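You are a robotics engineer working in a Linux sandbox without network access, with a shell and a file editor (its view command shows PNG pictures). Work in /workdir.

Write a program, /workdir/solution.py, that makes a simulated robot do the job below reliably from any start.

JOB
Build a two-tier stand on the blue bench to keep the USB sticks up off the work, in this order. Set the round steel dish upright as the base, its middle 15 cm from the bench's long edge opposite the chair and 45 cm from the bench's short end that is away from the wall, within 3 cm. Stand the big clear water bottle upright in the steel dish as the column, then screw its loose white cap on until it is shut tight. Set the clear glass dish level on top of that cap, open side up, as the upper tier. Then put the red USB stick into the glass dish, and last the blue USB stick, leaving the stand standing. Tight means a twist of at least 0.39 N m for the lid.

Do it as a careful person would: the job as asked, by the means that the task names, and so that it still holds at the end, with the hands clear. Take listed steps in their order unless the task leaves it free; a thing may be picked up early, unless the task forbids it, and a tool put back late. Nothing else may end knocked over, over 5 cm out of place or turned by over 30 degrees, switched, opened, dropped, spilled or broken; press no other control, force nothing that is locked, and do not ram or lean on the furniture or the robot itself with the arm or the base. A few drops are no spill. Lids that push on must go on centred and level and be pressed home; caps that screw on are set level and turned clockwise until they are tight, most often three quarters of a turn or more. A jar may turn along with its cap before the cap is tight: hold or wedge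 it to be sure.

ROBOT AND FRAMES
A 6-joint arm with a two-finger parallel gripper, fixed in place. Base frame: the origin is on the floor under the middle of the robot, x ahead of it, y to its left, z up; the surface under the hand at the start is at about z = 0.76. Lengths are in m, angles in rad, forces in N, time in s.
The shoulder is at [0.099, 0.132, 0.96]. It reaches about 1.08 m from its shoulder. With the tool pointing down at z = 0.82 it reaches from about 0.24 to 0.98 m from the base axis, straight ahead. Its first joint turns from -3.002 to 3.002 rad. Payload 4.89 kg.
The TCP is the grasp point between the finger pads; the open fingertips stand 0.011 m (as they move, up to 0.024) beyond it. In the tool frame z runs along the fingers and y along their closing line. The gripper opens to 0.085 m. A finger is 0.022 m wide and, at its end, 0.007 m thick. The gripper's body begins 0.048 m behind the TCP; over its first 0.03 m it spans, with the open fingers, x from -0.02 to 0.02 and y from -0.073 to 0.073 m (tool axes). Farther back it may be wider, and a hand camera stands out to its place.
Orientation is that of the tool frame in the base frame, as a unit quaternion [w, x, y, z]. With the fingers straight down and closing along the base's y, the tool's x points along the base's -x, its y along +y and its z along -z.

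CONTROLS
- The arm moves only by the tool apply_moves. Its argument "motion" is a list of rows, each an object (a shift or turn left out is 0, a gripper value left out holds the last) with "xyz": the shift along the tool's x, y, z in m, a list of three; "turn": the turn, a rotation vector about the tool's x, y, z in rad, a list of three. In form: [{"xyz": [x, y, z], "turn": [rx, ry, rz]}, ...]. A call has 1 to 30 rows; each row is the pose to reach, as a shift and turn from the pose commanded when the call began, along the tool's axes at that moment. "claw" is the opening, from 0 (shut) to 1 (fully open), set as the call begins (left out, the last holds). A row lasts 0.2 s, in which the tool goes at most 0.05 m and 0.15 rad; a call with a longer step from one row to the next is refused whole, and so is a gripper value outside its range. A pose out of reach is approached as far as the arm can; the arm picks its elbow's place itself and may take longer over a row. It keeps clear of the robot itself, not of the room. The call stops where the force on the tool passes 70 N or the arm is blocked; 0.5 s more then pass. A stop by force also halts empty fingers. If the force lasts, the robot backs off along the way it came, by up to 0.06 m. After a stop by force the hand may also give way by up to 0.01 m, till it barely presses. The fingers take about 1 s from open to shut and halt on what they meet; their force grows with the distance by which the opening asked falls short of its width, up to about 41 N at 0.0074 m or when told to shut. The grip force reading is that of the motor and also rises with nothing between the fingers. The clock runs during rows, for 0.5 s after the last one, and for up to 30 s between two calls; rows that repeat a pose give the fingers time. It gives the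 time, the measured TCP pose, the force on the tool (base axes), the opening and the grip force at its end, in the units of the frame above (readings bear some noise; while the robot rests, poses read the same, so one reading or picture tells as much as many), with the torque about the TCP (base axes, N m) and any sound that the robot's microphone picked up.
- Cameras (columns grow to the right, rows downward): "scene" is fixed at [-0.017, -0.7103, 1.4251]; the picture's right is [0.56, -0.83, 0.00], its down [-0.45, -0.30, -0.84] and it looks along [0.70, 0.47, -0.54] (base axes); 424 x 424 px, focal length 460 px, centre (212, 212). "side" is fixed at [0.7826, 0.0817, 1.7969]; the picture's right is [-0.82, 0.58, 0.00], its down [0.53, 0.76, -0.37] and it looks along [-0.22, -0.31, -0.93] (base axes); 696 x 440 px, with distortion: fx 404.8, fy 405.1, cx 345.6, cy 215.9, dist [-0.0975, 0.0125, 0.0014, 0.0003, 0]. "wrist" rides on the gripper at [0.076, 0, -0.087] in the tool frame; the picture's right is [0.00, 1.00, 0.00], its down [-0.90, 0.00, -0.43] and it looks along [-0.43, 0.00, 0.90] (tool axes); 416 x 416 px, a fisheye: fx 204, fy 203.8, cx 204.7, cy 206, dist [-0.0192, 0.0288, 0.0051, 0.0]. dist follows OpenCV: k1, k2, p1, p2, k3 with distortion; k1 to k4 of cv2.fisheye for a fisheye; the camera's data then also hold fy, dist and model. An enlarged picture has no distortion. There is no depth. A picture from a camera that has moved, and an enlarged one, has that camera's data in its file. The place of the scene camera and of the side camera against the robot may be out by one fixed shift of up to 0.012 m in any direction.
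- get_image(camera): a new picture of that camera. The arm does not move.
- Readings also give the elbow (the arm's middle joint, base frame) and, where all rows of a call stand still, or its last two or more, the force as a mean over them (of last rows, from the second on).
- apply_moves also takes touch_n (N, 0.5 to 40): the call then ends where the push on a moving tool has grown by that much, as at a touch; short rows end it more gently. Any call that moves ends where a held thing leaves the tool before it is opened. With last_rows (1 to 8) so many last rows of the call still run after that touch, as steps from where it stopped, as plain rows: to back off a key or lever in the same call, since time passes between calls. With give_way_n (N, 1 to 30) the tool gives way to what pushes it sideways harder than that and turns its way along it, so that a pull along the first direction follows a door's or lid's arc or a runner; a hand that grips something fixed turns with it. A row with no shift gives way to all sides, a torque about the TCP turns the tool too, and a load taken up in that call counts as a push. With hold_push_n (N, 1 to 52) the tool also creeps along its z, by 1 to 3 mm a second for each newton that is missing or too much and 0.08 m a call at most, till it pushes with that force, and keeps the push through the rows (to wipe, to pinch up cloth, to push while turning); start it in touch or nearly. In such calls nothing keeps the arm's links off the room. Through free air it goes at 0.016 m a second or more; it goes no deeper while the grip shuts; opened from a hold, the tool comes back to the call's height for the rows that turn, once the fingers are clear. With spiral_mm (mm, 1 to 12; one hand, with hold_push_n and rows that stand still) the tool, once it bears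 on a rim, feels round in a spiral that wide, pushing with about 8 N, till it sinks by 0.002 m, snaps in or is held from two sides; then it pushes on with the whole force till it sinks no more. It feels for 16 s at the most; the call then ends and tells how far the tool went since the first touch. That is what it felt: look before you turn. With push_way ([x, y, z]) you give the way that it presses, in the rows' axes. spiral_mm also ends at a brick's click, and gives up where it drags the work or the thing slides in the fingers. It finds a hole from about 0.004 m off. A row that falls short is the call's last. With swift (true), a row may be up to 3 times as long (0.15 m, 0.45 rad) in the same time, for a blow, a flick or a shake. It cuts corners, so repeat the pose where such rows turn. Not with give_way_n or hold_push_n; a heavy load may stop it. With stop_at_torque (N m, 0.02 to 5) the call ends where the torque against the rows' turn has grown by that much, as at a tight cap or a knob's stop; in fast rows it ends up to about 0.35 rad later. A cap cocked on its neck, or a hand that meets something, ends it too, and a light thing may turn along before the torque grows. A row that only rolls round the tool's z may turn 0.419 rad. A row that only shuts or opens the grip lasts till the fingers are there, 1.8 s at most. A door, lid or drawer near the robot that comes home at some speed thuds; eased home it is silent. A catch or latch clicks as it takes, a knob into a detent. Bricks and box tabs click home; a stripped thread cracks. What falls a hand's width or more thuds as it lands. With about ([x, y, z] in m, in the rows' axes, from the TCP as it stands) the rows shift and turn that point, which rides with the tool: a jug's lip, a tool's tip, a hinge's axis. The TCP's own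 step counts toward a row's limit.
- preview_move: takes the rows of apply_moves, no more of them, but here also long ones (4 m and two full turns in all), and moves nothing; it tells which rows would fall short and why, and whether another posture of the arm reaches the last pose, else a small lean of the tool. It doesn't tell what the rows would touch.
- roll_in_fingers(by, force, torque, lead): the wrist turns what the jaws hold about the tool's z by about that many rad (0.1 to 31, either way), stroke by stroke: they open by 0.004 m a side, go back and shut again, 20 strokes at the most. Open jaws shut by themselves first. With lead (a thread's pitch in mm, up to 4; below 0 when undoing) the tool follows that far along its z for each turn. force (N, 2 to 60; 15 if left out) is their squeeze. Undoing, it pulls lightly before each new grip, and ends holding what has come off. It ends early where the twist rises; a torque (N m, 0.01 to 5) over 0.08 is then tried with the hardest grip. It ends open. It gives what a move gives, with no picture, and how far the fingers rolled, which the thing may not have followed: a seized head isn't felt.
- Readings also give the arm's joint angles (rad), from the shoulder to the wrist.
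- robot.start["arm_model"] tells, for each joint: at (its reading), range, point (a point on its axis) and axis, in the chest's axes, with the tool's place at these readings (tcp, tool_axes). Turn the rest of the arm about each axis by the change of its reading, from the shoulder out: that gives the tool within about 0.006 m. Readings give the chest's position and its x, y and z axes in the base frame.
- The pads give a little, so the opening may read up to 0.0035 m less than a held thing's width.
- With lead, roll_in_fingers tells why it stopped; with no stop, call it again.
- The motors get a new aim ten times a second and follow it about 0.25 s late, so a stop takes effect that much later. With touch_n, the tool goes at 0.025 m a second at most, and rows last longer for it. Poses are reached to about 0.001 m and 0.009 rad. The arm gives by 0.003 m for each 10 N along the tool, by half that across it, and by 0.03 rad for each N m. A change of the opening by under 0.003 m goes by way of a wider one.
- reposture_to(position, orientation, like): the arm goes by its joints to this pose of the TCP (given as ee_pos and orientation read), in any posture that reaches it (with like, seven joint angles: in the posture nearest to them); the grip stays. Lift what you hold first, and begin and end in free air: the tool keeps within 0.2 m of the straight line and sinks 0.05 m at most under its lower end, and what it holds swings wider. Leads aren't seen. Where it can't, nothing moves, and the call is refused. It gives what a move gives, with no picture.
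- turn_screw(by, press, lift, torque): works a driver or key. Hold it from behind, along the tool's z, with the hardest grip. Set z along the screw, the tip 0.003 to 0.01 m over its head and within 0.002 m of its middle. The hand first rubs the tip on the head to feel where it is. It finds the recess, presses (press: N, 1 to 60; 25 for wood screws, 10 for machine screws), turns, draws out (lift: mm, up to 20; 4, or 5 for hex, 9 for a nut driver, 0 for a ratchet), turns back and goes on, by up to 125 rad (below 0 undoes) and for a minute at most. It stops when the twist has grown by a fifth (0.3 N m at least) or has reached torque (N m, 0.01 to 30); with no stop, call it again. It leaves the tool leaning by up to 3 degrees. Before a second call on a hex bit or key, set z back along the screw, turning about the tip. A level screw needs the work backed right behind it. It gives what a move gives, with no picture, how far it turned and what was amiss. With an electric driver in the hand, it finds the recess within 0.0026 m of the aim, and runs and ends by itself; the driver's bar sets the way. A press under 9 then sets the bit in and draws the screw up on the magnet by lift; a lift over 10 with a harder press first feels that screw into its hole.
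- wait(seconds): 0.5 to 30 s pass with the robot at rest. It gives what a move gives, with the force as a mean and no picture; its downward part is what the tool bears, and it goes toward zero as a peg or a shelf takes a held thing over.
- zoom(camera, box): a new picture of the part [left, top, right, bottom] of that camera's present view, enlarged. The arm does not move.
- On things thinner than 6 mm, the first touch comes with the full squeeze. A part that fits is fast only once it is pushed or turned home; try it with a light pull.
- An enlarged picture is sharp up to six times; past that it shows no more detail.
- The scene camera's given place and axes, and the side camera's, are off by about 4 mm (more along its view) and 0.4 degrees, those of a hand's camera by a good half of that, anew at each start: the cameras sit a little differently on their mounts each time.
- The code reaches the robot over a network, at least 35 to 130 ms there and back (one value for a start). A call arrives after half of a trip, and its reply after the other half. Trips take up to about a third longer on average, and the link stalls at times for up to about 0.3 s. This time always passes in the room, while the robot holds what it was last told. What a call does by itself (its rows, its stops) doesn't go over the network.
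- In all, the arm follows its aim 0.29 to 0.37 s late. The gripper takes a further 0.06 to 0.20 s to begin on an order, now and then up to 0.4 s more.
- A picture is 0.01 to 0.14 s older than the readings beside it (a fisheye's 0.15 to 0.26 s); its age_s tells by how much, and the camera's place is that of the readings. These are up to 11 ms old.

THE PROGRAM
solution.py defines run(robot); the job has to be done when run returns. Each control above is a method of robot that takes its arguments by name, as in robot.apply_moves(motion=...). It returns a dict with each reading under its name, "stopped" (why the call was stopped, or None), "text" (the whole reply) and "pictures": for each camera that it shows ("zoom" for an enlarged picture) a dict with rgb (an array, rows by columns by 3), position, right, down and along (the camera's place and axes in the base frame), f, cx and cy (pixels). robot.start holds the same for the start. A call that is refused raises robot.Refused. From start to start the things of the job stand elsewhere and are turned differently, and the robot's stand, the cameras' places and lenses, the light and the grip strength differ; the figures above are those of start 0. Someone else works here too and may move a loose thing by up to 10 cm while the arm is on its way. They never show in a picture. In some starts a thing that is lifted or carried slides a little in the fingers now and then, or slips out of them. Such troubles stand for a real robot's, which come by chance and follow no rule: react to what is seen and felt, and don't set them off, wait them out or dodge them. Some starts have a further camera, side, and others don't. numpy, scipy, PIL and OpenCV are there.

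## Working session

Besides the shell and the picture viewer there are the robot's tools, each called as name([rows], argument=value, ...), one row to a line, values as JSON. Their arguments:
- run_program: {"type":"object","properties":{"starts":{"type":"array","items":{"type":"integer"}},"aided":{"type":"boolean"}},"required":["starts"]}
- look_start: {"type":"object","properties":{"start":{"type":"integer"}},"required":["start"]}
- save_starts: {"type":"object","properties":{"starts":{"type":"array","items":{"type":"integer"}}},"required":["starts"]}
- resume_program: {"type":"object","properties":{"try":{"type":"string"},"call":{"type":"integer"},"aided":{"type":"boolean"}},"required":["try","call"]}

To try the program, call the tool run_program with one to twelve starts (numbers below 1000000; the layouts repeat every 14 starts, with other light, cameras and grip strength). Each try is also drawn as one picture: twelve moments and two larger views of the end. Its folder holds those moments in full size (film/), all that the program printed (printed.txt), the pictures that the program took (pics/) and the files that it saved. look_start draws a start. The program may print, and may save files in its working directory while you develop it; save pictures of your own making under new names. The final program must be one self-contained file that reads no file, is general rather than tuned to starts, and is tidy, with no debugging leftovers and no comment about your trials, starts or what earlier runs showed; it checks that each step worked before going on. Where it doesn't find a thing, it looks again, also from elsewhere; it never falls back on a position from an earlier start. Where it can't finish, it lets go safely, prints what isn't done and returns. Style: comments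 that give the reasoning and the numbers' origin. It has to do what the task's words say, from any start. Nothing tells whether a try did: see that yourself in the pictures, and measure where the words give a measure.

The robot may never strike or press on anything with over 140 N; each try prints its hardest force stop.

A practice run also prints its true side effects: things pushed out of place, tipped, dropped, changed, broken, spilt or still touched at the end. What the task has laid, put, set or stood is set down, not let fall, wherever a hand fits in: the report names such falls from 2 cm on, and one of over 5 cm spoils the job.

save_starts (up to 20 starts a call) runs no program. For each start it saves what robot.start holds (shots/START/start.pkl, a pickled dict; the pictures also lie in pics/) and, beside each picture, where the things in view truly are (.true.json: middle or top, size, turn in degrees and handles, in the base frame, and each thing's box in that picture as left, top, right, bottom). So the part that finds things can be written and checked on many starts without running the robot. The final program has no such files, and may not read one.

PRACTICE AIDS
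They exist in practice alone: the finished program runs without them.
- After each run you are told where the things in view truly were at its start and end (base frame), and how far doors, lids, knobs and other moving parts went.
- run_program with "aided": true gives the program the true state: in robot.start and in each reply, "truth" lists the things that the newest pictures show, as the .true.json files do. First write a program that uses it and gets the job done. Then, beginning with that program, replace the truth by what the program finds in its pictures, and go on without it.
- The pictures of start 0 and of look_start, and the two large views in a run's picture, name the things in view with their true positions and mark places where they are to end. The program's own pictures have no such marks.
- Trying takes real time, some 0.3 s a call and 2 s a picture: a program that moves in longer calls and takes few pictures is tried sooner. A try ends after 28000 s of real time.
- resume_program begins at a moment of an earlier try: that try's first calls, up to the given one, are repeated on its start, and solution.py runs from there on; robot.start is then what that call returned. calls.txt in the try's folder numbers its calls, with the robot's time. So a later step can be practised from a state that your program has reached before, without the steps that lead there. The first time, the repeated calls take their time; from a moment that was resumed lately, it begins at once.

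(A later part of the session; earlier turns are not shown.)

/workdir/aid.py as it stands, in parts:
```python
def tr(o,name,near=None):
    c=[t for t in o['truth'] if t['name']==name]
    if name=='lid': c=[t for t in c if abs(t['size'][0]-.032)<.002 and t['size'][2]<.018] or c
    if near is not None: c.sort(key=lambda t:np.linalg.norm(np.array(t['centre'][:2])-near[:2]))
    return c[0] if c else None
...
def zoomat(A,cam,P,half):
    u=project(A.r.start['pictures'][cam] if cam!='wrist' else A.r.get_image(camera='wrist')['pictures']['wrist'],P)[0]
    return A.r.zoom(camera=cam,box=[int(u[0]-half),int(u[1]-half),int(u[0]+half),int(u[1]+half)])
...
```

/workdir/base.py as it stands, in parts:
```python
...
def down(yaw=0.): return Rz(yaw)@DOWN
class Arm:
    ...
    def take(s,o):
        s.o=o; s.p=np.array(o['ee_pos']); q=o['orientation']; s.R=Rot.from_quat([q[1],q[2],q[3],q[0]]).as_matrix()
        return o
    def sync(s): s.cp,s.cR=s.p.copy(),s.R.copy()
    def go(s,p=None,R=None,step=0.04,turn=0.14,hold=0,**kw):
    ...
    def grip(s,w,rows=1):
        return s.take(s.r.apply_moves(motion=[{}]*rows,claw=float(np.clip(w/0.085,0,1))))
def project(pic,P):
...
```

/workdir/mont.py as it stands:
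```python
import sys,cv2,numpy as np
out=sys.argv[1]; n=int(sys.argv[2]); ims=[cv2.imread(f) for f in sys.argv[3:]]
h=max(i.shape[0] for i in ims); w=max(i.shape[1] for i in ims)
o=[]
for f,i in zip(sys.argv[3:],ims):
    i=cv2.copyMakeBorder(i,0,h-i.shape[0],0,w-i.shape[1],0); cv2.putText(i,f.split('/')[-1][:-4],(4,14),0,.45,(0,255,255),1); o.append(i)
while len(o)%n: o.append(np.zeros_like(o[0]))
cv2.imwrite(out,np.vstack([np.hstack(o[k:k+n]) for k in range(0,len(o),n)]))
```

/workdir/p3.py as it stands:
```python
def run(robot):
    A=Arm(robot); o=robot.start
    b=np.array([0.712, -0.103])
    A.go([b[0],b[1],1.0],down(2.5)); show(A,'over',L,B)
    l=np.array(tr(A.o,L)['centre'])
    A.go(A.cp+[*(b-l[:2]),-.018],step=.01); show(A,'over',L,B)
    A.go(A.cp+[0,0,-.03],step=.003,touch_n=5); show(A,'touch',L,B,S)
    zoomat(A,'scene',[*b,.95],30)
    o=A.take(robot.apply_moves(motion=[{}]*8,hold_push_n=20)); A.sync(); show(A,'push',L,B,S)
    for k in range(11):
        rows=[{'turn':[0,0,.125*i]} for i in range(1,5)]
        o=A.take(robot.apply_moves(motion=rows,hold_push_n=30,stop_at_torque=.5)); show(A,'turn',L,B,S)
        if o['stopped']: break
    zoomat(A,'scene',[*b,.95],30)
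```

resume_program(try="runs/003_start0", call=30, aided=true)

```text
start 0: the program crashed; ended at 52 s after 3 calls; force stops 0; side effects: water bottle/cap is still touched; picture: runs/004_start0/film.png
truly, at the start (base frame, m): steel parts dish middle [0.713, -0.139, 0.768], turned -83.0 degrees; bare bench strip top [0.69, -0.6, 0.76], turned 90.0 degrees; distilled water bottle middle [0.764, 0.024, 0.854], turned -66.0 degrees; glass dish middle [0.616, -0.594, 0.775], turned -82.0 degrees; lid middle [0.67, 0.17, 0.768], turned 90.0 degrees; usb stick middle [0.682, 0.089, 0.764], turned -91.0 degrees; usb stick middle [0.79, -0.262, 0.764], turned 78.0 degrees
truly, at the end (base frame, m): steel parts dish middle [0.711, -0.103, 0.768], turned -83.0 degrees; bare bench strip top [0.69, -0.6, 0.76], turned 90.0 degrees; distilled water bottle middle [0.712, -0.103, 0.858], turned -66.0 degrees; glass dish middle [0.616, -0.594, 0.775], turned -82.0 degrees; lid middle [0.712, -0.102, 0.96], turned -127.0 degrees; usb stick middle [0.682, 0.089, 0.764], turned -91.0 degrees; usb stick middle [0.79, -0.262, 0.764], turned 78.0 degrees; solder reel middle [0.88, -0.02, 0.772], turned 90.0 degrees; lid middle [0.87, -0.335, 0.878], turned 100.0 degrees; battery tester middle [0.925, -0.15, 0.767], turned 90.0 degrees; battery test button middle [0.959, -0.119, 0.775], slid to -0.0 (shut 0.0, open 0.002); soldering station plug middle [0.875, 0.11, 0.794], turned 90.0 degrees; alcohol bottle middle [0.87, -0.335, 0.821], turned 100.0 degrees; soldering station cord middle [0.958, 0.109, 0.781]; soldering iron rest middle [1.055, -0.035, 0.784], turned 90.0 degrees; soldering iron middle [1.055, -0.035, 0.796], turned 90.0 degrees
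truly, parts that move: battery test button slides from 0 (shut) to 2 (open) mm: -0 at the start, -0 to -0 on the way, -0 at the end; soldering station dial turns from 0 (shut) to 240 (open) degrees: 0 at the start, 0 to 0 on the way, 0 at the end
over t 49.0 p [0.7134, -0.1032, 0.9989] F [-0.5, -0.3, -0.5] M [0.0, 0.03, -0.03] w 0.0316 g 40.1 j6 -2.859 stop None
      lid [0.713, -0.103, 0.98] yaw -127.0 tilt 0 [0.972, 0.988]
      distilled water bottle [0.712, -0.103, 0.858] yaw -66.0 tilt 0 [0.764, 0.952]
over t 50.2 p [0.7119, -0.1025, 0.982] F [0.2, -0.8, -0.7] M [0.01, 0.0, 0.01] w 0.0316 g 40.7 j6 -2.859 stop None
      lid [0.711, -0.102, 0.963] yaw -127.0 tilt 0 [0.955, 0.971]
      distilled water bottle [0.712, -0.103, 0.858] yaw -66.0 tilt 0 [0.764, 0.952]
touch t 51.5 p [0.7123, -0.1027, 0.9786] F [0.0, -0.5, 0.1] M [0.0, 0.0, 0.02] w 0.0316 g 40.6 j6 -2.859 stop stopped in row 4: the force on the tool changed by as much as was asked; the commanded pose now lies on the row's line, as far along as the tool got
    + ["stopped in row 4: the force on the tool changed by as much as was asked; the commanded pose now lies on the row's line, as far along as the tool got"]
      lid [0.712, -0.102, 0.959] yaw -127.0 tilt 0 [0.951, 0.968]
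      distilled water bottle [0.712, -0.103, 0.858] yaw -66.0 tilt 0 [0.764, 0.952]
      steel parts dish [0.711, -0.103, 0.768] yaw -83.0 tilt 0 [0.76, 0.777]
Traceback (most recent call last):
  File "solution.py", line 70, in run
    zoomat(A,'scene',[*b,.95],30)
    ~~~~~~^^^^^^^^^^^^^^^^^^^^^^^
  File "solution.py", line 60, in zoomat
    u=project(A.r.start['pictures'][cam] if cam!='wrist' else A.r.get_image(camera='wrist')['pictures']['wrist'],P)[0]
              ~~~~~~~~~~~~~~~~~~~~~^^^^^
KeyError: 'scene'
```

```bash
cd /workdir; python3 - <<'E'
s=open('aid.py').read()
s=s.replace("""    u=project(A.r.start['pictures'][cam] if cam!='wrist' else A.r.get_image(camera='wrist')['pictures']['wrist'],P)[0]
""","""    if cam=='wrist' or cam not in CAM: CAM[cam]=A.r.get_image(camera=cam)['pictures'][cam]
    u=project(CAM[cam],P)[0]
""")
s+="CAM={}\n"
open('aid.py','w').write(s)
E
cat base.py aid.py p3.py > solution.py
```

```text
(no output)
```

resume_program(try="runs/003_start0", call=30, aided=true)

```text
start 0: the program ran to its end; ended at 72 s after 18 calls; force stops 0; side effects: water bottle/cap is still touched; picture: runs/005_start0/film.png
truly, at the start (base frame, m): steel parts dish middle [0.713, -0.139, 0.768], turned -83.0 degrees; bare bench strip top [0.69, -0.6, 0.76], turned 90.0 degrees; distilled water bottle middle [0.764, 0.024, 0.854], turned -66.0 degrees; glass dish middle [0.616, -0.594, 0.775], turned -82.0 degrees; lid middle [0.67, 0.17, 0.768], turned 90.0 degrees; usb stick middle [0.682, 0.089, 0.764], turned -91.0 degrees; usb stick middle [0.79, -0.262, 0.764], turned 78.0 degrees
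truly, at the end (base frame, m): steel parts dish middle [0.712, -0.103, 0.768], turned -84.0 degrees; bare bench strip top [0.69, -0.6, 0.76], turned 90.0 degrees; distilled water bottle middle [0.713, -0.105, 0.858], turned -132.0 degrees; glass dish middle [0.616, -0.594, 0.775], turned -82.0 degrees; lid middle [0.713, -0.105, 0.947], turned -83.0 degrees; usb stick middle [0.682, 0.089, 0.764], turned -91.0 degrees; usb stick middle [0.79, -0.262, 0.764], turned 78.0 degrees; solder reel middle [0.88, -0.02, 0.772], turned 90.0 degrees; lid middle [0.87, -0.335, 0.878], turned 100.0 degrees; battery tester middle [0.925, -0.15, 0.767], turned 90.0 degrees; battery test button middle [0.959, -0.119, 0.775], slid to -0.0 (shut 0.0, open 0.002); soldering station plug middle [0.875, 0.11, 0.794], turned 90.0 degrees; alcohol bottle middle [0.87, -0.335, 0.821], turned 100.0 degrees; soldering station cord middle [0.958, 0.109, 0.781]; soldering iron rest middle [1.055, -0.035, 0.784], turned 90.0 degrees; soldering iron middle [1.055, -0.035, 0.796], turned 90.0 degrees
truly, parts that move: battery test button slides from 0 (shut) to 2 (open) mm: -0 at the start, -0 to -0 on the way, -0 at the end
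yaw -67.0 tilt 0 [0.764, 0.952]
      steel parts dish [0.712, -0.103, 0.768] yaw -83.0 tilt 0 [0.76, 0.777]
turn t 62.7 p [0.7123, -0.1032, 0.9679] F [-4.0, 1.3, 30.3] M [0.06, 0.23, 0.0] w 0.0316 g 40.9 j6 -0.363 stop None
      lid [0.713, -0.103, 0.949] yaw 91.0 tilt 0 [0.941, 0.957]
      distilled water bottle [0.713, -0.103, 0.858] yaw -67.0 tilt 0 [0.764, 0.952]
      steel parts dish [0.712, -0.103, 0.768] yaw -83.0 tilt 0 [0.76, 0.777]
turn t 64.3 p [0.7129, -0.1028, 0.9676] F [-2.4, 0.5, 28.2] M [-0.01, 0.03, 0.08] w 0.0316 g 40.9 j6 0.136 stop None
      lid [0.714, -0.103, 0.948] yaw 62.0 tilt 0 [0.94, 0.956]
      distilled water bottle [0.713, -0.103, 0.858] yaw -67.0 tilt 0 [0.763, 0.952]
      steel parts dish [0.712, -0.103, 0.768] yaw -83.0 tilt 0 [0.76, 0.777]
turn t 65.9 p [0.7131, -0.1032, 0.9673] F [-2.9, 2.4, 28.6] M [-0.09, 0.29, 0.0] w 0.0316 g 41.0 j6 0.639 stop None
      lid [0.714, -0.104, 0.948] yaw 33.0 tilt 0 [0.94, 0.956]
      distilled water bottle [0.713, -0.104, 0.858] yaw -67.0 tilt 0 [0.763, 0.952]
      steel parts dish [0.712, -0.103, 0.768] yaw -83.0 tilt 0 [0.76, 0.777]
turn t 67.4 p [0.713, -0.1031, 0.9667] F [-1.5, 1.5, 28.6] M [-0.09, 0.25, 0.06] w 0.0316 g 40.7 j6 1.134 stop None
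      lid [0.713, -0.104, 0.948] yaw 5.0 tilt 0 [0.94, 0.956]
      distilled water bottle [0.713, -0.104, 0.858] yaw -68.0 tilt 0 [0.764, 0.952]
      steel parts dish [0.712, -0.103, 0.768] yaw -84.0 tilt 0 [0.76, 0.777]
turn t 69.0 p [0.7142, -0.1039, 0.9666] F [0.5, -0.1, 27.9] M [-0.09, 0.19, 0.21] w 0.0316 g 41.0 j6 1.63 stop None
      lid [0.714, -0.105, 0.947] yaw -24.0 tilt 0 [0.939, 0.956]
      distilled water bottle [0.714, -0.105, 0.858] yaw -75.0 tilt 0 [0.764, 0.952]
      steel parts dish [0.712, -0.103, 0.768] yaw -84.0 tilt 0 [0.76, 0.777]
turn t 70.6 p [0.7137, -0.1039, 0.9667] F [-1.8, -0.5, 30.3] M [0.02, 0.25, 0.25] w 0.0316 g 40.6 j6 2.129 stop None
      lid [0.713, -0.104, 0.947] yaw -54.0 tilt 0 [0.939, 0.955]
      distilled water bottle [0.713, -0.104, 0.858] yaw -103.0 tilt 0 [0.764, 0.952]
      steel parts dish [0.712, -0.103, 0.768] yaw -84.0 tilt 0 [0.76, 0.777]
turn t 72.2 p [0.7133, -0.1043, 0.967] F [-0.1, -1.1, 30.4] M [-0.06, 0.26, 0.27] w 0.0316 g 41.2 j6 2.632 stop None
      lid [0.713, -0.105, 0.947] yaw -83.0 tilt 0 [0.939, 0.955]
      distilled water bottle [0.713, -0.105, 0.858] yaw -132.0 tilt 0 [0.764, 0.952]
      steel parts dish [0.712, -0.103, 0.768] yaw -84.0 tilt 0 [0.76, 0.777]
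```

```bash
cd /workdir; cat runs/005_start0/printed.txt | cut -c1-220;  python3 mont.py v/a.png 3 runs/005_start0/pics/*zoom*.png
```

```text
over t 49.0 p [0.7134, -0.1032, 0.9989] F [-0.5, -0.3, -0.5] M [0.0, 0.03, -0.03] w 0.0316 g 40.1 j6 -2.859 stop None
      lid [0.713, -0.103, 0.98] yaw -127.0 tilt 0 [0.972, 0.988]
      distilled water bottle [0.712, -0.103, 0.858] yaw -66.0 tilt 0 [0.764, 0.952]
over t 50.2 p [0.7119, -0.1025, 0.9819] F [0.2, -0.8, -0.7] M [0.01, 0.0, 0.01] w 0.0316 g 40.7 j6 -2.859 stop None
      lid [0.711, -0.102, 0.963] yaw -127.0 tilt 0 [0.955, 0.971]
      distilled water bottle [0.712, -0.103, 0.858] yaw -66.0 tilt 0 [0.764, 0.952]
touch t 52.3 p [0.7123, -0.1031, 0.9695] F [0.1, -0.7, 1.0] M [0.01, 0.0, 0.02] w 0.0316 g 40.6 j6 -2.859 stop stopped in row 7: the force on the tool changed by as much as was asked; the commanded pose now lies on the r
    + ["stopped in row 7: the force on the tool changed by as much as was asked; the commanded pose now lies on the row's line, as far along as the tool got"]
      lid [0.712, -0.103, 0.95] yaw -127.0 tilt 0 [0.942, 0.958]
      distilled water bottle [0.712, -0.103, 0.858] yaw -66.0 tilt 0 [0.764, 0.952]
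      steel parts dish [0.711, -0.103, 0.768] yaw -83.0 tilt 0 [0.76, 0.777]
push t 54.9 p [0.7124, -0.1031, 0.9696] F [-1.2, 0.4, 19.8] M [0.03, 0.2, -0.01] w 0.0316 g 40.4 j6 -2.857 stop None
    + ['mean force: [-1.91, 0.56, 17.98]']
      lid [0.712, -0.103, 0.95] yaw -127.0 tilt 0 [0.942, 0.958]
      distilled water bottle [0.712, -0.103, 0.858] yaw -66.0 tilt 0 [0.764, 0.952]
      steel parts dish [0.711, -0.103, 0.768] yaw -83.0 tilt 0 [0.76, 0.777]
turn t 56.4 p [0.7124, -0.1034, 0.9693] F [-2.8, 0.3, 29.4] M [0.03, 0.38, 0.07] w 0.0316 g 40.4 j6 -2.361 stop None
      lid [0.712, -0.103, 0.95] yaw -155.0 tilt 0 [0.942, 0.958]
      distilled water bottle [0.712, -0.103, 0.858] yaw -66.0 tilt 0 [0.764, 0.952]
      steel parts dish [0.711, -0.103, 0.768] yaw -83.0 tilt 0 [0.76, 0.777]
turn t 58.0 p [0.7123, -0.1037, 0.9688] F [-4.5, 2.2, 30.4] M [0.03, 0.51, 0.05] w 0.0316 g 40.3 j6 -1.869 stop None
      lid [0.712, -0.103, 0.95] yaw 177.0 tilt 0 [0.941, 0.958]
      distilled water bottle [0.712, -0.103, 0.858] yaw -66.0 tilt 0 [0.764, 0.952]
      steel parts dish [0.711, -0.103, 0.768] yaw -83.0 tilt 0 [0.76, 0.777]
turn t 59.6 p [0.7124, -0.1035, 0.9684] F [-4.8, 1.5, 29.2] M [0.09, 0.43, 0.02] w 0.0316 g 41.2 j6 -1.365 stop None
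      lid [0.713, -0.103, 0.949] yaw 148.0 tilt 0 [0.941, 0.957]
      distilled water bottle [0.712, -0.103, 0.858] yaw -66.0 tilt 0 [0.764, 0.952]
      steel parts dish [0.711, -0.103, 0.768] yaw -83.0 tilt 0 [0.76, 0.777]
turn t 61.1 p [0.7123, -0.1036, 0.9682] F [-3.4, 1.9, 29.6] M [0.08, 0.31, 0.04] w 0.0316 g 40.5 j6 -0.866 stop None
      lid [0.713, -0.103, 0.949] yaw 119.0 tilt 0 [0.941, 0.957]
      distilled water bottle [0.713, -0.103, 0.858] yaw -67.0 tilt 0 [0.764, 0.952]
      steel parts dish [0.712, -0.103, 0.768] yaw -83.0 tilt 0 [0.76, 0.777]
turn t 62.7 p [0.7123, -0.1032, 0.9679] F [-4.0, 1.3, 30.3] M [0.06, 0.23, 0.0] w 0.0316 g 40.9 j6 -0.363 stop None
      lid [0.713, -0.103, 0.949] yaw 91.0 tilt 0 [0.941, 0.957]
      distilled water bottle [0.713, -0.103, 0.858] yaw -67.0 tilt 0 [0.764, 0.952]
      steel parts dish [0.712, -0.103, 0.768] yaw -83.0 tilt 0 [0.76, 0.777]
turn t 64.3 p [0.7129, -0.1028, 0.9676] F [-2.4, 0.5, 28.2] M [-0.01, 0.03, 0.08] w 0.0316 g 40.9 j6 0.136 stop None
      lid [0.714, -0.103, 0.948] yaw 62.0 tilt 0 [0.94, 0.956]
      distilled water bottle [0.713, -0.103, 0.858] yaw -67.0 tilt 0 [0.763, 0.952]
      steel parts dish [0.712, -0.103, 0.768] yaw -83.0 tilt 0 [0.76, 0.777]
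turn t 65.9 p [0.7131, -0.1032, 0.9673] F [-2.9, 2.4, 28.6] M [-0.09, 0.29, 0.0] w 0.0316 g 41.0 j6 0.639 stop None
      lid [0.714, -0.104, 0.948] yaw 33.0 tilt 0 [0.94, 0.956]
      distilled water bottle [0.713, -0.104, 0.858] yaw -67.0 tilt 0 [0.763, 0.952]
      steel parts dish [0.712, -0.103, 0.768] yaw -83.0 tilt 0 [0.76, 0.777]
turn t 67.4 p [0.713, -0.1031, 0.9667] F [-1.5, 1.5, 28.6] M [-0.09, 0.25, 0.06] w 0.0316 g 40.7 j6 1.134 stop None
      lid [0.713, -0.104, 0.948] yaw 5.0 tilt 0 [0.94, 0.956]
      distilled water bottle [0.713, -0.104, 0.858] yaw -68.0 tilt 0 [0.764, 0.952]
      steel parts dish [0.712, -0.103, 0.768] yaw -84.0 tilt 0 [0.76, 0.777]
turn t 69.0 p [0.7142, -0.1039, 0.9666] F [0.5, -0.1, 27.9] M [-0.09, 0.19, 0.21] w 0.0316 g 41.0 j6 1.63 stop None
      lid [0.714, -0.105, 0.947] yaw -24.0 tilt 0 [0.939, 0.956]
      distilled water bottle [0.714, -0.105, 0.858] yaw -75.0 tilt 0 [0.764, 0.952]
      steel parts dish [0.712, -0.103, 0.768] yaw -84.0 tilt 0 [0.76, 0.777]
turn t 70.6 p [0.7137, -0.1039, 0.9667] F [-1.8, -0.5, 30.3] M [0.02, 0.25, 0.25] w 0.0316 g 40.6 j6 2.129 stop None
      lid [0.713, -0.104, 0.947] yaw -54.0 tilt 0 [0.939, 0.955]
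      distilled water bottle [0.713, -0.104, 0.858] yaw -103.0 tilt 0 [0.764, 0.952]
      steel parts dish [0.712, -0.103, 0.768] yaw -84.0 tilt 0 [0.76, 0.777]
turn t 72.2 p [0.7133, -0.1043, 0.967] F [-0.1, -1.1, 30.4] M [-0.06, 0.26, 0.27] w 0.0316 g 41.2 j6 2.632 stop None
      lid [0.713, -0.105, 0.947] yaw -83.0 tilt 0 [0.939, 0.955]
      distilled water bottle [0.713, -0.105, 0.858] yaw -132.0 tilt 0 [0.764, 0.952]
      steel parts dish [0.712, -0.103, 0.768] yaw -84.0 tilt 0 [0.76, 0.777]
```

```bash
cd /workdir; cat >> aid.py <<'E'
def brief(A,tag):
    o=A.o; l,b,s=tr(o,L),tr(o,B),tr(o,S)
    f=lambda t: (t['centre'],t['yaw'],t['tilt']) if t else None
    print(tag,o['t'],o['ee_pos'],'F',o['force'],'M',o['ft_torque'],'w',o['width'],'j6',o['joint angles'][-1],'L',f(l),'B',f(b),'S',s and s['yaw'],(o['stopped'] or '')[:60], [l for l in o['text'].split('\n') if 'sound' in l or 'hear' in l])
E
cat > p3.py <<'E'
def run(robot):
    A=Arm(robot); o=robot.start
    b=np.array([0.712, -0.103])
    robot.get_image(camera='scene')
    brief(A,'start')
    o=A.take(robot.apply_moves(motion=[{}]*8,hold_push_n=52)); A.sync(); brief(A,'push')
    for k in range(8):
        rows=[{'turn':[0,0,.05*i]} for i in range(1,5)]
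        o=A.take(robot.apply_moves(motion=rows,hold_push_n=52)); brief(A,'turn')
        if o['stopped']: break
    for k in range(3):
        o=A.take(robot.apply_moves(motion=[{'xyz':[0,0,.001]}])); brief(A,'deeper')
        rows=[{'turn':[0,0,.04*i]} for i in range(1,4)]
        o=A.take(robot.apply_moves(motion=rows)); brief(A,'turn')
    zoomat(A,'scene',[*b,.95],30)
E
cat base.py aid.py p3.py > solution.py; cat runs/005_start0/calls.txt | tail -20
```

```text
29 41.3 s zoom
30 44.6 s apply_moves
31 49.0 s apply_moves
32 50.2 s apply_moves
33 52.3 s apply_moves
34 52.4 s get_image
35 52.5 s zoom
36 54.9 s apply_moves
37 56.4 s apply_moves
38 58.0 s apply_moves
39 59.6 s apply_moves
40 61.1 s apply_moves
41 62.7 s apply_moves
42 64.3 s apply_moves
43 65.9 s apply_moves
44 67.4 s apply_moves
45 69.0 s apply_moves
46 70.6 s apply_moves
47 72.2 s apply_moves
48 72.2 s zoom
```

resume_program(try="runs/005_start0", call=44, aided=true)

```text
start 0: the program ran to its end; ended at 89 s after 18 calls; force stops 0; side effects: water bottle/cap is still touched; picture: runs/006_start0/film.png
truly, at the start (base frame, m): steel parts dish middle [0.713, -0.139, 0.768], turned -83.0 degrees; bare bench strip top [0.69, -0.6, 0.76], turned 90.0 degrees; distilled water bottle middle [0.764, 0.024, 0.854], turned -66.0 degrees; glass dish middle [0.616, -0.594, 0.775], turned -82.0 degrees; lid middle [0.67, 0.17, 0.768], turned 90.0 degrees; usb stick middle [0.682, 0.089, 0.764], turned -91.0 degrees; usb stick middle [0.79, -0.262, 0.764], turned 78.0 degrees
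truly, at the end (base frame, m): steel parts dish middle [0.712, -0.103, 0.768], turned -87.0 degrees; bare bench strip top [0.69, -0.6, 0.76], turned 90.0 degrees; distilled water bottle middle [0.714, -0.104, 0.858], turned -131.0 degrees; glass dish middle [0.616, -0.594, 0.775], turned -82.0 degrees; lid middle [0.714, -0.105, 0.947], turned -88.0 degrees; usb stick middle [0.682, 0.089, 0.764], turned -91.0 degrees; usb stick middle [0.79, -0.262, 0.764], turned 78.0 degrees; solder reel middle [0.88, -0.02, 0.772], turned 90.0 degrees; battery tester middle [0.925, -0.15, 0.767], turned 90.0 degrees; lid middle [0.87, -0.335, 0.878], turned 100.0 degrees; battery test button middle [0.959, -0.119, 0.775], slid to -0.0 (shut 0.0, open 0.002); soldering station plug middle [0.875, 0.11, 0.794], turned 90.0 degrees; alcohol bottle middle [0.87, -0.335, 0.821], turned 100.0 degrees; soldering station cord middle [0.958, 0.109, 0.781]; soldering iron rest middle [1.055, -0.035, 0.784], turned 90.0 degrees; soldering iron middle [1.055, -0.035, 0.796], turned 90.0 degrees
truly, parts that move: battery test button slides from 0 (shut) to 2 (open) mm: -0 at the start, -0 to -0 on the way, -0 at the end
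.4, 3.5, 51.1] M [0.06, 0.2, 0.04] w 0.0314 j6 1.339 L ([0.714, -0.104, 0.947], -8.0, 0) B ([0.714, -0.103, 0.858], -69.0, 0) S -84.0  []
turn 72.3 [0.7136, -0.1028, 0.9656] F [-3.0, 2.6, 51.3] M [0.06, 0.22, 0.22] w 0.0314 j6 1.532 L ([0.714, -0.104, 0.947], -18.0, 0) B ([0.714, -0.103, 0.858], -69.0, 0) S -84.0  []
turn 73.9 [0.7142, -0.1028, 0.9604] F [-1.2, 1.9, 43.6] M [0.06, 0.14, 0.21] w 0.0309 j6 1.728 L ([0.714, -0.104, 0.947], -22.0, 0) B ([0.714, -0.103, 0.858], -70.0, 0) S -84.0  []
turn 75.5 [0.7148, -0.1035, 0.9586] F [0.6, 2.2, 50.1] M [0.05, 0.2, 0.34] w 0.0309 j6 1.929 L ([0.714, -0.104, 0.947], -30.0, 0) B ([0.715, -0.104, 0.858], -76.0, 0) S -84.0  []
turn 77.0 [0.7147, -0.1043, 0.9579] F [1.3, -0.8, 50.9] M [0.03, 0.16, 0.41] w 0.0309 j6 2.126 L ([0.714, -0.105, 0.947], -40.0, 0) B ([0.715, -0.105, 0.858], -84.0, 0) S -85.0  []
turn 78.6 [0.7147, -0.1039, 0.9576] F [-2.1, -1.1, 52.5] M [0.08, 0.08, 0.41] w 0.0309 j6 2.327 L ([0.714, -0.104, 0.947], -51.0, 0) B ([0.714, -0.105, 0.858], -95.0, 0) S -85.0  []
turn 80.2 [0.7146, -0.104, 0.9574] F [0.3, -0.1, 51.4] M [0.04, 0.07, 0.46] w 0.0309 j6 2.524 L ([0.714, -0.104, 0.947], -61.0, 0) B ([0.714, -0.104, 0.858], -105.0, 0) S -85.0  []
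turn 81.8 [0.7149, -0.1045, 0.957] F [-0.1, 1.3, 49.8] M [0.06, 0.15, 0.42] w 0.0309 j6 2.721 L ([0.714, -0.104, 0.947], -72.0, 0) B ([0.714, -0.104, 0.858], -116.0, 0) S -86.0  []
deeper 82.7 [0.715, -0.1042, 0.957] F [-1.3, -0.3, 51.1] M [0.04, 0.19, 0.25] w 0.0309 j6 2.728 L ([0.715, -0.104, 0.947], -73.0, 0) B ([0.715, -0.104, 0.858], -117.0, 0) S -86.0  []
turn 84.1 [0.7145, -0.1043, 0.9565] F [0.3, -1.1, 52.3] M [0.08, -0.01, 0.43] w 0.0309 j6 2.843 L ([0.714, -0.104, 0.947], -78.0, 0) B ([0.714, -0.104, 0.858], -122.0, 0) S -86.0  []
deeper 85.1 [0.715, -0.1045, 0.9565] F [-2.1, 0.0, 54.1] M [0.06, 0.15, 0.22] w 0.0309 j6 2.85 L ([0.715, -0.104, 0.947], -79.0, 0) B ([0.714, -0.104, 0.858], -123.0, 0) S -86.0  []
turn 86.5 [0.7149, -0.1042, 0.9555] F [-1.1, 1.1, 52.0] M [0.05, 0.03, 0.38] w 0.0309 j6 2.962 L ([0.714, -0.104, 0.947], -84.0, 0) B ([0.714, -0.104, 0.858], -127.0, 0) S -86.0  []
deeper 87.4 [0.7147, -0.1041, 0.9555] F [0.0, 1.5, 54.7] M [0.02, -0.01, 0.23] w 0.0309 j6 2.967 L ([0.714, -0.104, 0.947], -84.0, 0) B ([0.714, -0.104, 0.858], -128.0, 0) S -86.0  []
turn 88.9 [0.7148, -0.1047, 0.9548] F [0.9, 2.6, 52.6] M [0.03, -0.03, 0.35] w 0.0309 j6 3.047 L ([0.714, -0.105, 0.947], -88.0, 0) B ([0.714, -0.104, 0.858], -131.0, 0) S -87.0  []
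```

```bash
cd /workdir; cat runs/006_start0/printed.txt | cut -c1-260
```

```text
start 66.7 [0.7128, -0.1029, 0.9674] F [-0.8, 3.1, 29.4] M [0.02, 0.29, 0.07] w 0.0314 j6 1.138 L ([0.713, -0.104, 0.948], 4.0, 0) B ([0.713, -0.103, 0.858], -68.0, 0) S -84.0  []
push 69.2 [0.7135, -0.1026, 0.9666] F [-4.7, 1.7, 53.2] M [0.05, 0.16, -0.02] w 0.0314 j6 1.138 L ([0.714, -0.104, 0.948], 4.0, 0) B ([0.714, -0.103, 0.858], -69.0, 0) S -84.0  []
turn 70.8 [0.7136, -0.1026, 0.9661] F [-2.4, 3.5, 51.1] M [0.06, 0.2, 0.04] w 0.0314 j6 1.339 L ([0.714, -0.104, 0.947], -8.0, 0) B ([0.714, -0.103, 0.858], -69.0, 0) S -84.0  []
turn 72.3 [0.7136, -0.1028, 0.9656] F [-3.0, 2.6, 51.3] M [0.06, 0.22, 0.22] w 0.0314 j6 1.532 L ([0.714, -0.104, 0.947], -18.0, 0) B ([0.714, -0.103, 0.858], -69.0, 0) S -84.0  []
turn 73.9 [0.7142, -0.1028, 0.9604] F [-1.2, 1.9, 43.6] M [0.06, 0.14, 0.21] w 0.0309 j6 1.728 L ([0.714, -0.104, 0.947], -22.0, 0) B ([0.714, -0.103, 0.858], -70.0, 0) S -84.0  []
turn 75.5 [0.7148, -0.1035, 0.9586] F [0.6, 2.2, 50.1] M [0.05, 0.2, 0.34] w 0.0309 j6 1.929 L ([0.714, -0.104, 0.947], -30.0, 0) B ([0.715, -0.104, 0.858], -76.0, 0) S -84.0  []
turn 77.0 [0.7147, -0.1043, 0.9579] F [1.3, -0.8, 50.9] M [0.03, 0.16, 0.41] w 0.0309 j6 2.126 L ([0.714, -0.105, 0.947], -40.0, 0) B ([0.715, -0.105, 0.858], -84.0, 0) S -85.0  []
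turn 78.6 [0.7147, -0.1039, 0.9576] F [-2.1, -1.1, 52.5] M [0.08, 0.08, 0.41] w 0.0309 j6 2.327 L ([0.714, -0.104, 0.947], -51.0, 0) B ([0.714, -0.105, 0.858], -95.0, 0) S -85.0  []
turn 80.2 [0.7146, -0.104, 0.9574] F [0.3, -0.1, 51.4] M [0.04, 0.07, 0.46] w 0.0309 j6 2.524 L ([0.714, -0.104, 0.947], -61.0, 0) B ([0.714, -0.104, 0.858], -105.0, 0) S -85.0  []
turn 81.8 [0.7149, -0.1045, 0.957] F [-0.1, 1.3, 49.8] M [0.06, 0.15, 0.42] w 0.0309 j6 2.721 L ([0.714, -0.104, 0.947], -72.0, 0) B ([0.714, -0.104, 0.858], -116.0, 0) S -86.0  []
deeper 82.7 [0.715, -0.1042, 0.957] F [-1.3, -0.3, 51.1] M [0.04, 0.19, 0.25] w 0.0309 j6 2.728 L ([0.715, -0.104, 0.947], -73.0, 0) B ([0.715, -0.104, 0.858], -117.0, 0) S -86.0  []
turn 84.1 [0.7145, -0.1043, 0.9565] F [0.3, -1.1, 52.3] M [0.08, -0.01, 0.43] w 0.0309 j6 2.843 L ([0.714, -0.104, 0.947], -78.0, 0) B ([0.714, -0.104, 0.858], -122.0, 0) S -86.0  []
deeper 85.1 [0.715, -0.1045, 0.9565] F [-2.1, 0.0, 54.1] M [0.06, 0.15, 0.22] w 0.0309 j6 2.85 L ([0.715, -0.104, 0.947], -79.0, 0) B ([0.714, -0.104, 0.858], -123.0, 0) S -86.0  []
turn 86.5 [0.7149, -0.1042, 0.9555] F [-1.1, 1.1, 52.0] M [0.05, 0.03, 0.38] w 0.0309 j6 2.962 L ([0.714, -0.104, 0.947], -84.0, 0) B ([0.714, -0.104, 0.858], -127.0, 0) S -86.0  []
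deeper 87.4 [0.7147, -0.1041, 0.9555] F [0.0, 1.5, 54.7] M [0.02, -0.01, 0.23] w 0.0309 j6 2.967 L ([0.714, -0.104, 0.947], -84.0, 0) B ([0.714, -0.104, 0.858], -128.0, 0) S -86.0  []
turn 88.9 [0.7148, -0.1047, 0.9548] F [0.9, 2.6, 52.6] M [0.03, -0.03, 0.35] w 0.0309 j6 3.047 L ([0.714, -0.105, 0.947], -88.0, 0) B ([0.714, -0.104, 0.858], -131.0, 0) S -87.0  []
```

```bash
cd /workdir; cat > p3.py <<'E'
def run(robot):
    A=Arm(robot); o=robot.start
    robot.get_image(camera='scene')
    brief(A,'start')
    A.go(A.cp+[0,0,.001]); 
    A.grip(.05,2); A.sync(); brief(A,'open')
    for w in (.016,.022,.008):
        l=np.array(tr(A.o,L)['centre'])
        A.go([l[0],l[1],.995],step=.01); A.go([l[0],l[1],.995],down(1.5)); A.grip(w,2)
        A.go(A.cp+[0,0,-.025],step=.003,touch_n=4); brief(A,'touch')
        o=A.take(robot.apply_moves(motion=[{}]*8,hold_push_n=52)); A.sync(); brief(A,'push')
        zoomat(A,'scene',[*l[:2],.96],25)
        for k in range(3):
            rows=[{'turn':[0,0,.05*i]} for i in range(1,5)]
            o=A.take(robot.apply_moves(motion=rows,hold_push_n=52)); brief(A,'turn')
            if o['stopped']: break
        for k in range(2):
            o=A.take(robot.apply_moves(motion=[{'xyz':[0,0,.002]}])); brief(A,'deeper')
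            for j in range(2):
                rows=[{'turn':[0,0,.05*i]} for i in range(1,5)]
                o=A.take(robot.apply_moves(motion=rows)); brief(A,'turn')
        A.sync(); A.go(A.cp+[0,0,.03],step=.005); A.sync(); brief(A,'up')
E
cat base.py aid.py p3.py > solution.py
```

```text
(no output)
```

resume_program(try="runs/005_start0", call=45, aided=true)

```text
start 0: the program ran to its end; ended at 135 s after 52 calls; force stops 0; side effects: water bottle/cap is still touched; picture: runs/007_start0/film.png
truly, at the start (base frame, m): steel parts dish middle [0.713, -0.139, 0.768], turned -83.0 degrees; bare bench strip top [0.69, -0.6, 0.76], turned 90.0 degrees; distilled water bottle middle [0.764, 0.024, 0.854], turned -66.0 degrees; glass dish middle [0.616, -0.594, 0.775], turned -82.0 degrees; lid middle [0.67, 0.17, 0.768], turned 90.0 degrees; usb stick middle [0.682, 0.089, 0.764], turned -91.0 degrees; usb stick middle [0.79, -0.262, 0.764], turned 78.0 degrees
truly, at the end (base frame, m): steel parts dish middle [0.714, -0.105, 0.768], turned -86.0 degrees; bare bench strip top [0.69, -0.6, 0.76], turned 90.0 degrees; distilled water bottle middle [0.714, -0.111, 0.859], turned -79.0 degrees; glass dish middle [0.616, -0.594, 0.775], turned -82.0 degrees; lid middle [0.712, -0.115, 0.948], turned -28.0 degrees; usb stick middle [0.682, 0.089, 0.764], turned -91.0 degrees; usb stick middle [0.79, -0.262, 0.764], turned 78.0 degrees; solder reel middle [0.88, -0.02, 0.772], turned 90.0 degrees; lid middle [0.87, -0.335, 0.878], turned 100.0 degrees; battery tester middle [0.925, -0.15, 0.767], turned 90.0 degrees; alcohol bottle middle [0.87, -0.335, 0.821], turned 100.0 degrees; battery test button middle [0.959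, -0.119, 0.775], slid to -0.0 (shut 0.0, open 0.002); soldering station plug middle [0.875, 0.11, 0.794], turned 90.0 degrees; soldering station cord middle [0.958, 0.109, 0.781]; soldering iron rest middle [1.055, -0.035, 0.784], turned 90.0 degrees; flux tin lid middle [0.915, -0.42, 0.776], turned 90.0 degrees
truly, parts that move: battery test button slides from 0 (shut) to 2 (open) mm: -0 at the start, -0 to -0 on the way, -0 at the end
0.5, -0.6] M [0.04, -0.02, 0.0] w 0.0215 j6 3.058 L ([0.715, -0.106, 0.948], -27.0, 0) B ([0.715, -0.107, 0.858], -78.0, 0) S -85.0 stopped in row 6: the held thing left the tool; the commande []
touch 121.1 [0.7142, -0.1064, 0.9802] F [0.1, 0.3, 0.7] M [-0.01, 0.04, -0.03] w 0.0074 j6 3.065 L ([0.715, -0.107, 0.948], -27.0, 0) B ([0.715, -0.107, 0.858], -78.0, 0) S -85.0 stopped in row 8: the force on the tool changed by as much a []
push 123.4 [0.7157, -0.1068, 0.9787] F [-6.3, -0.3, 50.4] M [0.07, 0.47, 0.01] w 0.0094 j6 3.063 L ([0.717, -0.107, 0.947], -27.0, 0) B ([0.716, -0.107, 0.858], -78.0, 1) S -85.0  []
turn 124.5 [0.7148, -0.1078, 0.9787] F [-4.5, 1.5, 52.1] M [0.11, 0.39, -0.03] w 0.0095 j6 3.06 L ([0.716, -0.107, 0.947], -27.0, 0) B ([0.716, -0.107, 0.858], -78.0, 0) S -85.0  []
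turn 125.5 [0.7148, -0.1082, 0.9786] F [-5.5, 3.2, 50.4] M [0.14, 0.39, -0.02] w 0.0095 j6 3.058 L ([0.716, -0.108, 0.947], -27.0, 0) B ([0.716, -0.107, 0.858], -78.0, 0) S -85.0  []
turn 126.5 [0.7147, -0.1086, 0.9786] F [-5.0, 4.2, 50.0] M [0.2, 0.38, -0.03] w 0.0102 j6 3.056 L ([0.716, -0.108, 0.947], -27.0, 0) B ([0.716, -0.108, 0.858], -78.0, 0) S -85.0  []
deeper 127.4 [0.7148, -0.109, 0.9786] F [-4.8, 4.5, 55.0] M [0.25, 0.39, 0.05] w 0.0102 j6 3.06 L ([0.716, -0.108, 0.947], -27.0, 0) B ([0.716, -0.108, 0.858], -78.0, 0) S -85.0  []
turn 128.4 [0.7148, -0.109, 0.9786] F [-4.1, 3.7, 54.9] M [0.25, 0.34, -0.03] w 0.0102 j6 3.061 L ([0.716, -0.108, 0.947], -27.0, 0) B ([0.716, -0.108, 0.858], -79.0, 0) S -85.0  []
turn 129.6 [0.7144, -0.1108, 0.9785] F [-2.3, 4.5, 55.1] M [0.32, 0.34, -0.03] w 0.0104 j6 3.054 L ([0.716, -0.109, 0.947], -27.0, 1) B ([0.716, -0.108, 0.858], -79.0, 1) S -85.0  []
deeper 130.6 [0.714, -0.1104, 0.9784] F [-2.9, 5.1, 58.4] M [0.35, 0.31, 0.0] w 0.0106 j6 3.054 L ([0.716, -0.109, 0.947], -27.0, 0) B ([0.716, -0.108, 0.858], -79.0, 0) S -85.0  []
turn 131.8 [0.7136, -0.1119, 0.9784] F [-1.9, 7.2, 57.8] M [0.38, 0.33, 0.07] w 0.0106 j6 3.056 L ([0.715, -0.11, 0.947], -27.0, 1) B ([0.716, -0.109, 0.858], -79.0, 1) S -86.0  []
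turn 132.9 [0.7131, -0.1143, 0.9789] F [-2.2, 6.9, 59.4] M [0.44, 0.3, 0.11] w 0.0106 j6 3.053 L ([0.715, -0.112, 0.948], -28.0, 1) B ([0.715, -0.11, 0.858], -79.0, 1) S -86.0  []
up 135.1 [0.7116, -0.1149, 0.9807] F [-0.3, 0.6, 0.6] M [-0.02, -0.02, -0.02] w 0.0072 j6 3.06 L ([0.712, -0.115, 0.948], -28.0, 2) B ([0.714, -0.111, 0.859], -79.0, 2) S -86.0 stopped in row 6: the held thing left the tool; the commande []
```

```bash
cd /workdir; cat runs/007_start0/printed.txt | cut -c1-260 | head -32; python3 mont.py v/a.png 3 runs/007_start0/pics/*zoom*.png
```

```text
start 68.3 [0.7137, -0.1042, 0.9671] F [0.7, 0.4, 29.2] M [-0.07, 0.32, 0.26] w 0.0314 j6 1.627 L ([0.713, -0.105, 0.947], -24.0, 0) B ([0.714, -0.105, 0.858], -76.0, 0) S -84.0  []
open 71.8 [0.7137, -0.1043, 0.9672] F [0.2, -0.8, -0.6] M [-0.01, 0.02, 0.0] w 0.0504 j6 1.63 L ([0.714, -0.105, 0.948], -25.0, 0) B ([0.714, -0.105, 0.858], -76.0, 0) S -84.0  []
touch 79.1 [0.7124, -0.1051, 0.9798] F [-0.4, 0.1, 1.3] M [0.01, -0.04, -0.02] w 0.0165 j6 3.06 L ([0.714, -0.105, 0.948], -25.0, 0) B ([0.714, -0.105, 0.858], -76.0, 0) S -84.0 stopped in row 3: the force on the tool changed by as much a []
push 82.1 [0.7135, -0.1049, 0.9781] F [-3.6, 2.9, 50.3] M [0.14, 0.23, 0.01] w 0.0188 j6 3.058 L ([0.715, -0.105, 0.947], -25.0, 0) B ([0.714, -0.105, 0.858], -76.0, 0) S -84.0  []
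turn 83.3 [0.7132, -0.1052, 0.9781] F [-2.7, 2.7, 49.3] M [0.14, 0.24, 0.11] w 0.0182 j6 3.06 L ([0.714, -0.105, 0.947], -25.0, 0) B ([0.714, -0.105, 0.858], -76.0, 0) S -84.0  []
turn 84.3 [0.713, -0.106, 0.978] F [-1.5, 3.5, 50.9] M [0.29, 0.22, 0.04] w 0.0182 j6 3.058 L ([0.714, -0.106, 0.947], -25.0, 0) B ([0.714, -0.106, 0.858], -76.0, 0) S -84.0  []
turn 85.2 [0.7129, -0.1068, 0.978] F [-1.2, 5.9, 48.8] M [0.34, 0.18, 0.02] w 0.0182 j6 3.058 L ([0.714, -0.107, 0.947], -25.0, 0) B ([0.714, -0.106, 0.858], -76.0, 1) S -84.0  []
deeper 86.2 [0.7129, -0.1073, 0.9779] F [-0.6, 5.1, 54.1] M [0.33, 0.17, 0.01] w 0.0189 j6 3.058 L ([0.714, -0.107, 0.947], -25.0, 1) B ([0.714, -0.106, 0.858], -76.0, 1) S -84.0  []
turn 87.2 [0.713, -0.1073, 0.9779] F [-1.1, 5.3, 53.1] M [0.34, 0.18, 0.01] w 0.0189 j6 3.058 L ([0.714, -0.107, 0.947], -25.0, 1) B ([0.714, -0.106, 0.858], -76.0, 1) S -84.0  []
turn 88.4 [0.712, -0.1088, 0.9783] F [0.3, 6.4, 54.0] M [0.47, 0.15, 0.04] w 0.0182 j6 3.056 L ([0.713, -0.108, 0.948], -25.0, 1) B ([0.714, -0.107, 0.858], -77.0, 1) S -84.0  []
deeper 89.4 [0.7124, -0.1091, 0.9782] F [-0.7, 6.3, 57.3] M [0.46, 0.2, 0.03] w 0.0189 j6 3.058 L ([0.714, -0.109, 0.947], -25.0, 1) B ([0.714, -0.107, 0.858], -77.0, 1) S -84.0  []
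turn 90.5 [0.7118, -0.1115, 0.9782] F [0.6, 6.8, 56.3] M [0.49, 0.25, 0.06] w 0.0189 j6 3.058 L ([0.713, -0.111, 0.948], -26.0, 1) B ([0.714, -0.109, 0.858], -77.0, 2) S -84.0  []
turn 91.7 [0.7105, -0.1137, 0.9784] F [0.1, 5.6, 59.0] M [0.47, 0.17, 0.1] w 0.0189 j6 3.056 L ([0.712, -0.113, 0.948], -26.0, 2) B ([0.713, -0.11, 0.858], -77.0, 2) S -84.0  []
up 94.0 [0.7092, -0.1154, 0.9801] F [0.4, -0.1, 1.1] M [0.0, 0.0, 0.02] w 0.0155 j6 3.061 L ([0.717, -0.104, 0.948], -26.0, 1) B ([0.716, -0.105, 0.858], -78.0, 1) S -85.0 stopped in row 6: the held thing left the tool; the commande []
touch 100.1 [0.7164, -0.1061, 0.98] F [0.3, 0.7, 1.3] M [0.0, 0.03, 0.0] w 0.0216 j6 3.061 L ([0.714, -0.106, 0.948], -26.0, 0) B ([0.714, -0.106, 0.858], -78.0, 0) S -85.0 stopped in row 8: the force on the tool changed by as much a []
push 102.5 [0.7169, -0.1069, 0.9782] F [-3.6, -2.0, 52.0] M [0.04, 0.42, 0.01] w 0.0243 j6 3.061 L ([0.715, -0.106, 0.947], -26.0, 0) B ([0.715, -0.106, 0.858], -78.0, 0) S -85.0  []
turn 103.6 [0.717, -0.1079, 0.978] F [-4.3, 0.0, 53.1] M [0.07, 0.39, 0.03] w 0.0253 j6 3.058 L ([0.716, -0.106, 0.947], -26.0, 0) B ([0.715, -0.106, 0.858], -78.0, 0) S -85.0  []
turn 104.6 [0.7166, -0.1085, 0.9779] F [-4.1, 1.7, 52.1] M [0.11, 0.35, 0.0] w 0.0253 j6 3.056 L ([0.715, -0.107, 0.947], -26.0, 0) B ([0.715, -0.107, 0.858], -78.0, 0) S -85.0  []
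turn 105.5 [0.7165, -0.1094, 0.978] F [-2.4, 5.0, 53.2] M [0.27, 0.31, 0.12] w 0.0257 j6 3.058 L ([0.715, -0.108, 0.947], -26.0, 0) B ([0.715, -0.107, 0.858], -78.0, 0) S -85.0  []
deeper 107.2 [0.7165, -0.109, 0.9782] F [-1.8, 3.8, 56.0] M [0.15, 0.37, -0.07] w 0.0245 j6 3.061 L ([0.715, -0.108, 0.947], -26.0, 0) B ([0.715, -0.107, 0.858], -78.0, 0) S -85.0  []
turn 108.2 [0.7165, -0.109, 0.9782] F [-2.8, 3.8, 56.0] M [0.14, 0.39, -0.01] w 0.0245 j6 3.061 L ([0.715, -0.108, 0.947], -26.0, 0) B ([0.715, -0.107, 0.858], -78.0, 0) S -85.0  []
turn 109.3 [0.7162, -0.111, 0.9783] F [0.2, 6.7, 55.8] M [0.23, 0.32, 0.1] w 0.0248 j6 3.06 L ([0.715, -0.109, 0.947], -27.0, 1) B ([0.715, -0.108, 0.858], -78.0, 1) S -85.0  []
deeper 110.3 [0.7162, -0.1112, 0.9782] F [-1.2, 6.7, 60.6] M [0.33, 0.27, 0.09] w 0.0251 j6 3.061 L ([0.715, -0.109, 0.947], -27.0, 1) B ([0.715, -0.108, 0.858], -78.0, 1) S -85.0  []
turn 111.5 [0.7152, -0.1131, 0.9781] F [1.2, 5.7, 61.2] M [0.4, 0.28, 0.04] w 0.0251 j6 3.054 L ([0.714, -0.111, 0.948], -27.0, 1) B ([0.715, -0.109, 0.858], -78.0, 1) S -85.0  []
turn 112.7 [0.7149, -0.1149, 0.9784] F [0.8, 6.2, 60.0] M [0.36, 0.32, 0.08] w 0.0251 j6 3.054 L ([0.714, -0.112, 0.948], -27.0, 2) B ([0.714, -0.11, 0.858], -78.0, 2) S -85.0  []
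up 115.0 [0.7132, -0.1163, 0.9798] F [0.4, 0.5, -0.6] M [0.04, -0.02, 0.0] w 0.0215 j6 3.058 L ([0.715, -0.106, 0.948], -27.0, 0) B ([0.715, -0.107, 0.858], -78.0, 0) S -85.0 stopped in row 6: the held thing left the tool; the commande []
touch 121.1 [0.7142, -0.1064, 0.9802] F [0.1, 0.3, 0.7] M [-0.01, 0.04, -0.03] w 0.0074 j6 3.065 L ([0.715, -0.107, 0.948], -27.0, 0) B ([0.715, -0.107, 0.858], -78.0, 0) S -85.0 stopped in row 8: the force on the tool changed by as much a []
push 123.4 [0.7157, -0.1068, 0.9787] F [-6.3, -0.3, 50.4] M [0.07, 0.47, 0.01] w 0.0094 j6 3.063 L ([0.717, -0.107, 0.947], -27.0, 0) B ([0.716, -0.107, 0.858], -78.0, 1) S -85.0  []
turn 124.5 [0.7148, -0.1078, 0.9787] F [-4.5, 1.5, 52.1] M [0.11, 0.39, -0.03] w 0.0095 j6 3.06 L ([0.716, -0.107, 0.947], -27.0, 0) B ([0.716, -0.107, 0.858], -78.0, 0) S -85.0  []
turn 125.5 [0.7148, -0.1082, 0.9786] F [-5.5, 3.2, 50.4] M [0.14, 0.39, -0.02] w 0.0095 j6 3.058 L ([0.716, -0.108, 0.947], -27.0, 0) B ([0.716, -0.107, 0.858], -78.0, 0) S -85.0  []
turn 126.5 [0.7147, -0.1086, 0.9786] F [-5.0, 4.2, 50.0] M [0.2, 0.38, -0.03] w 0.0102 j6 3.056 L ([0.716, -0.108, 0.947], -27.0, 0) B ([0.716, -0.108, 0.858], -78.0, 0) S -85.0  []
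deeper 127.4 [0.7148, -0.109, 0.9786] F [-4.8, 4.5, 55.0] M [0.25, 0.39, 0.05] w 0.0102 j6 3.06 L ([0.716, -0.108, 0.947], -27.0, 0) B ([0.716, -0.108, 0.858], -78.0, 0) S -85.0  []
```

```bash
cd /workdir; sed -i 's/A.go(\[l\[0\],l\[1\],.995\],down(1.5)); A.grip(w,2)/A.go([l[0],l[1],.995],down(0)); A.go([l[0],l[1],.995],down(1.2)); A.grip(w,2)/; s/A.sync(); A.go(A.cp+\[0,0,.03\],step=.005); A.sync(); brief(A,.up.)/A.sync(); A.go(A.cp+[0,0,.02],step=.005); A.go(A.cp+[0,0,.01]); A.sync(); brief(A,"up")/' p3.py; sed -i "s/def brief(A,tag):/def brief(A,tag):\n    if tag in ('deeper',): return/" aid.py; cat base.py aid.py p3.py > solution.py
```

```text
(no output)
```

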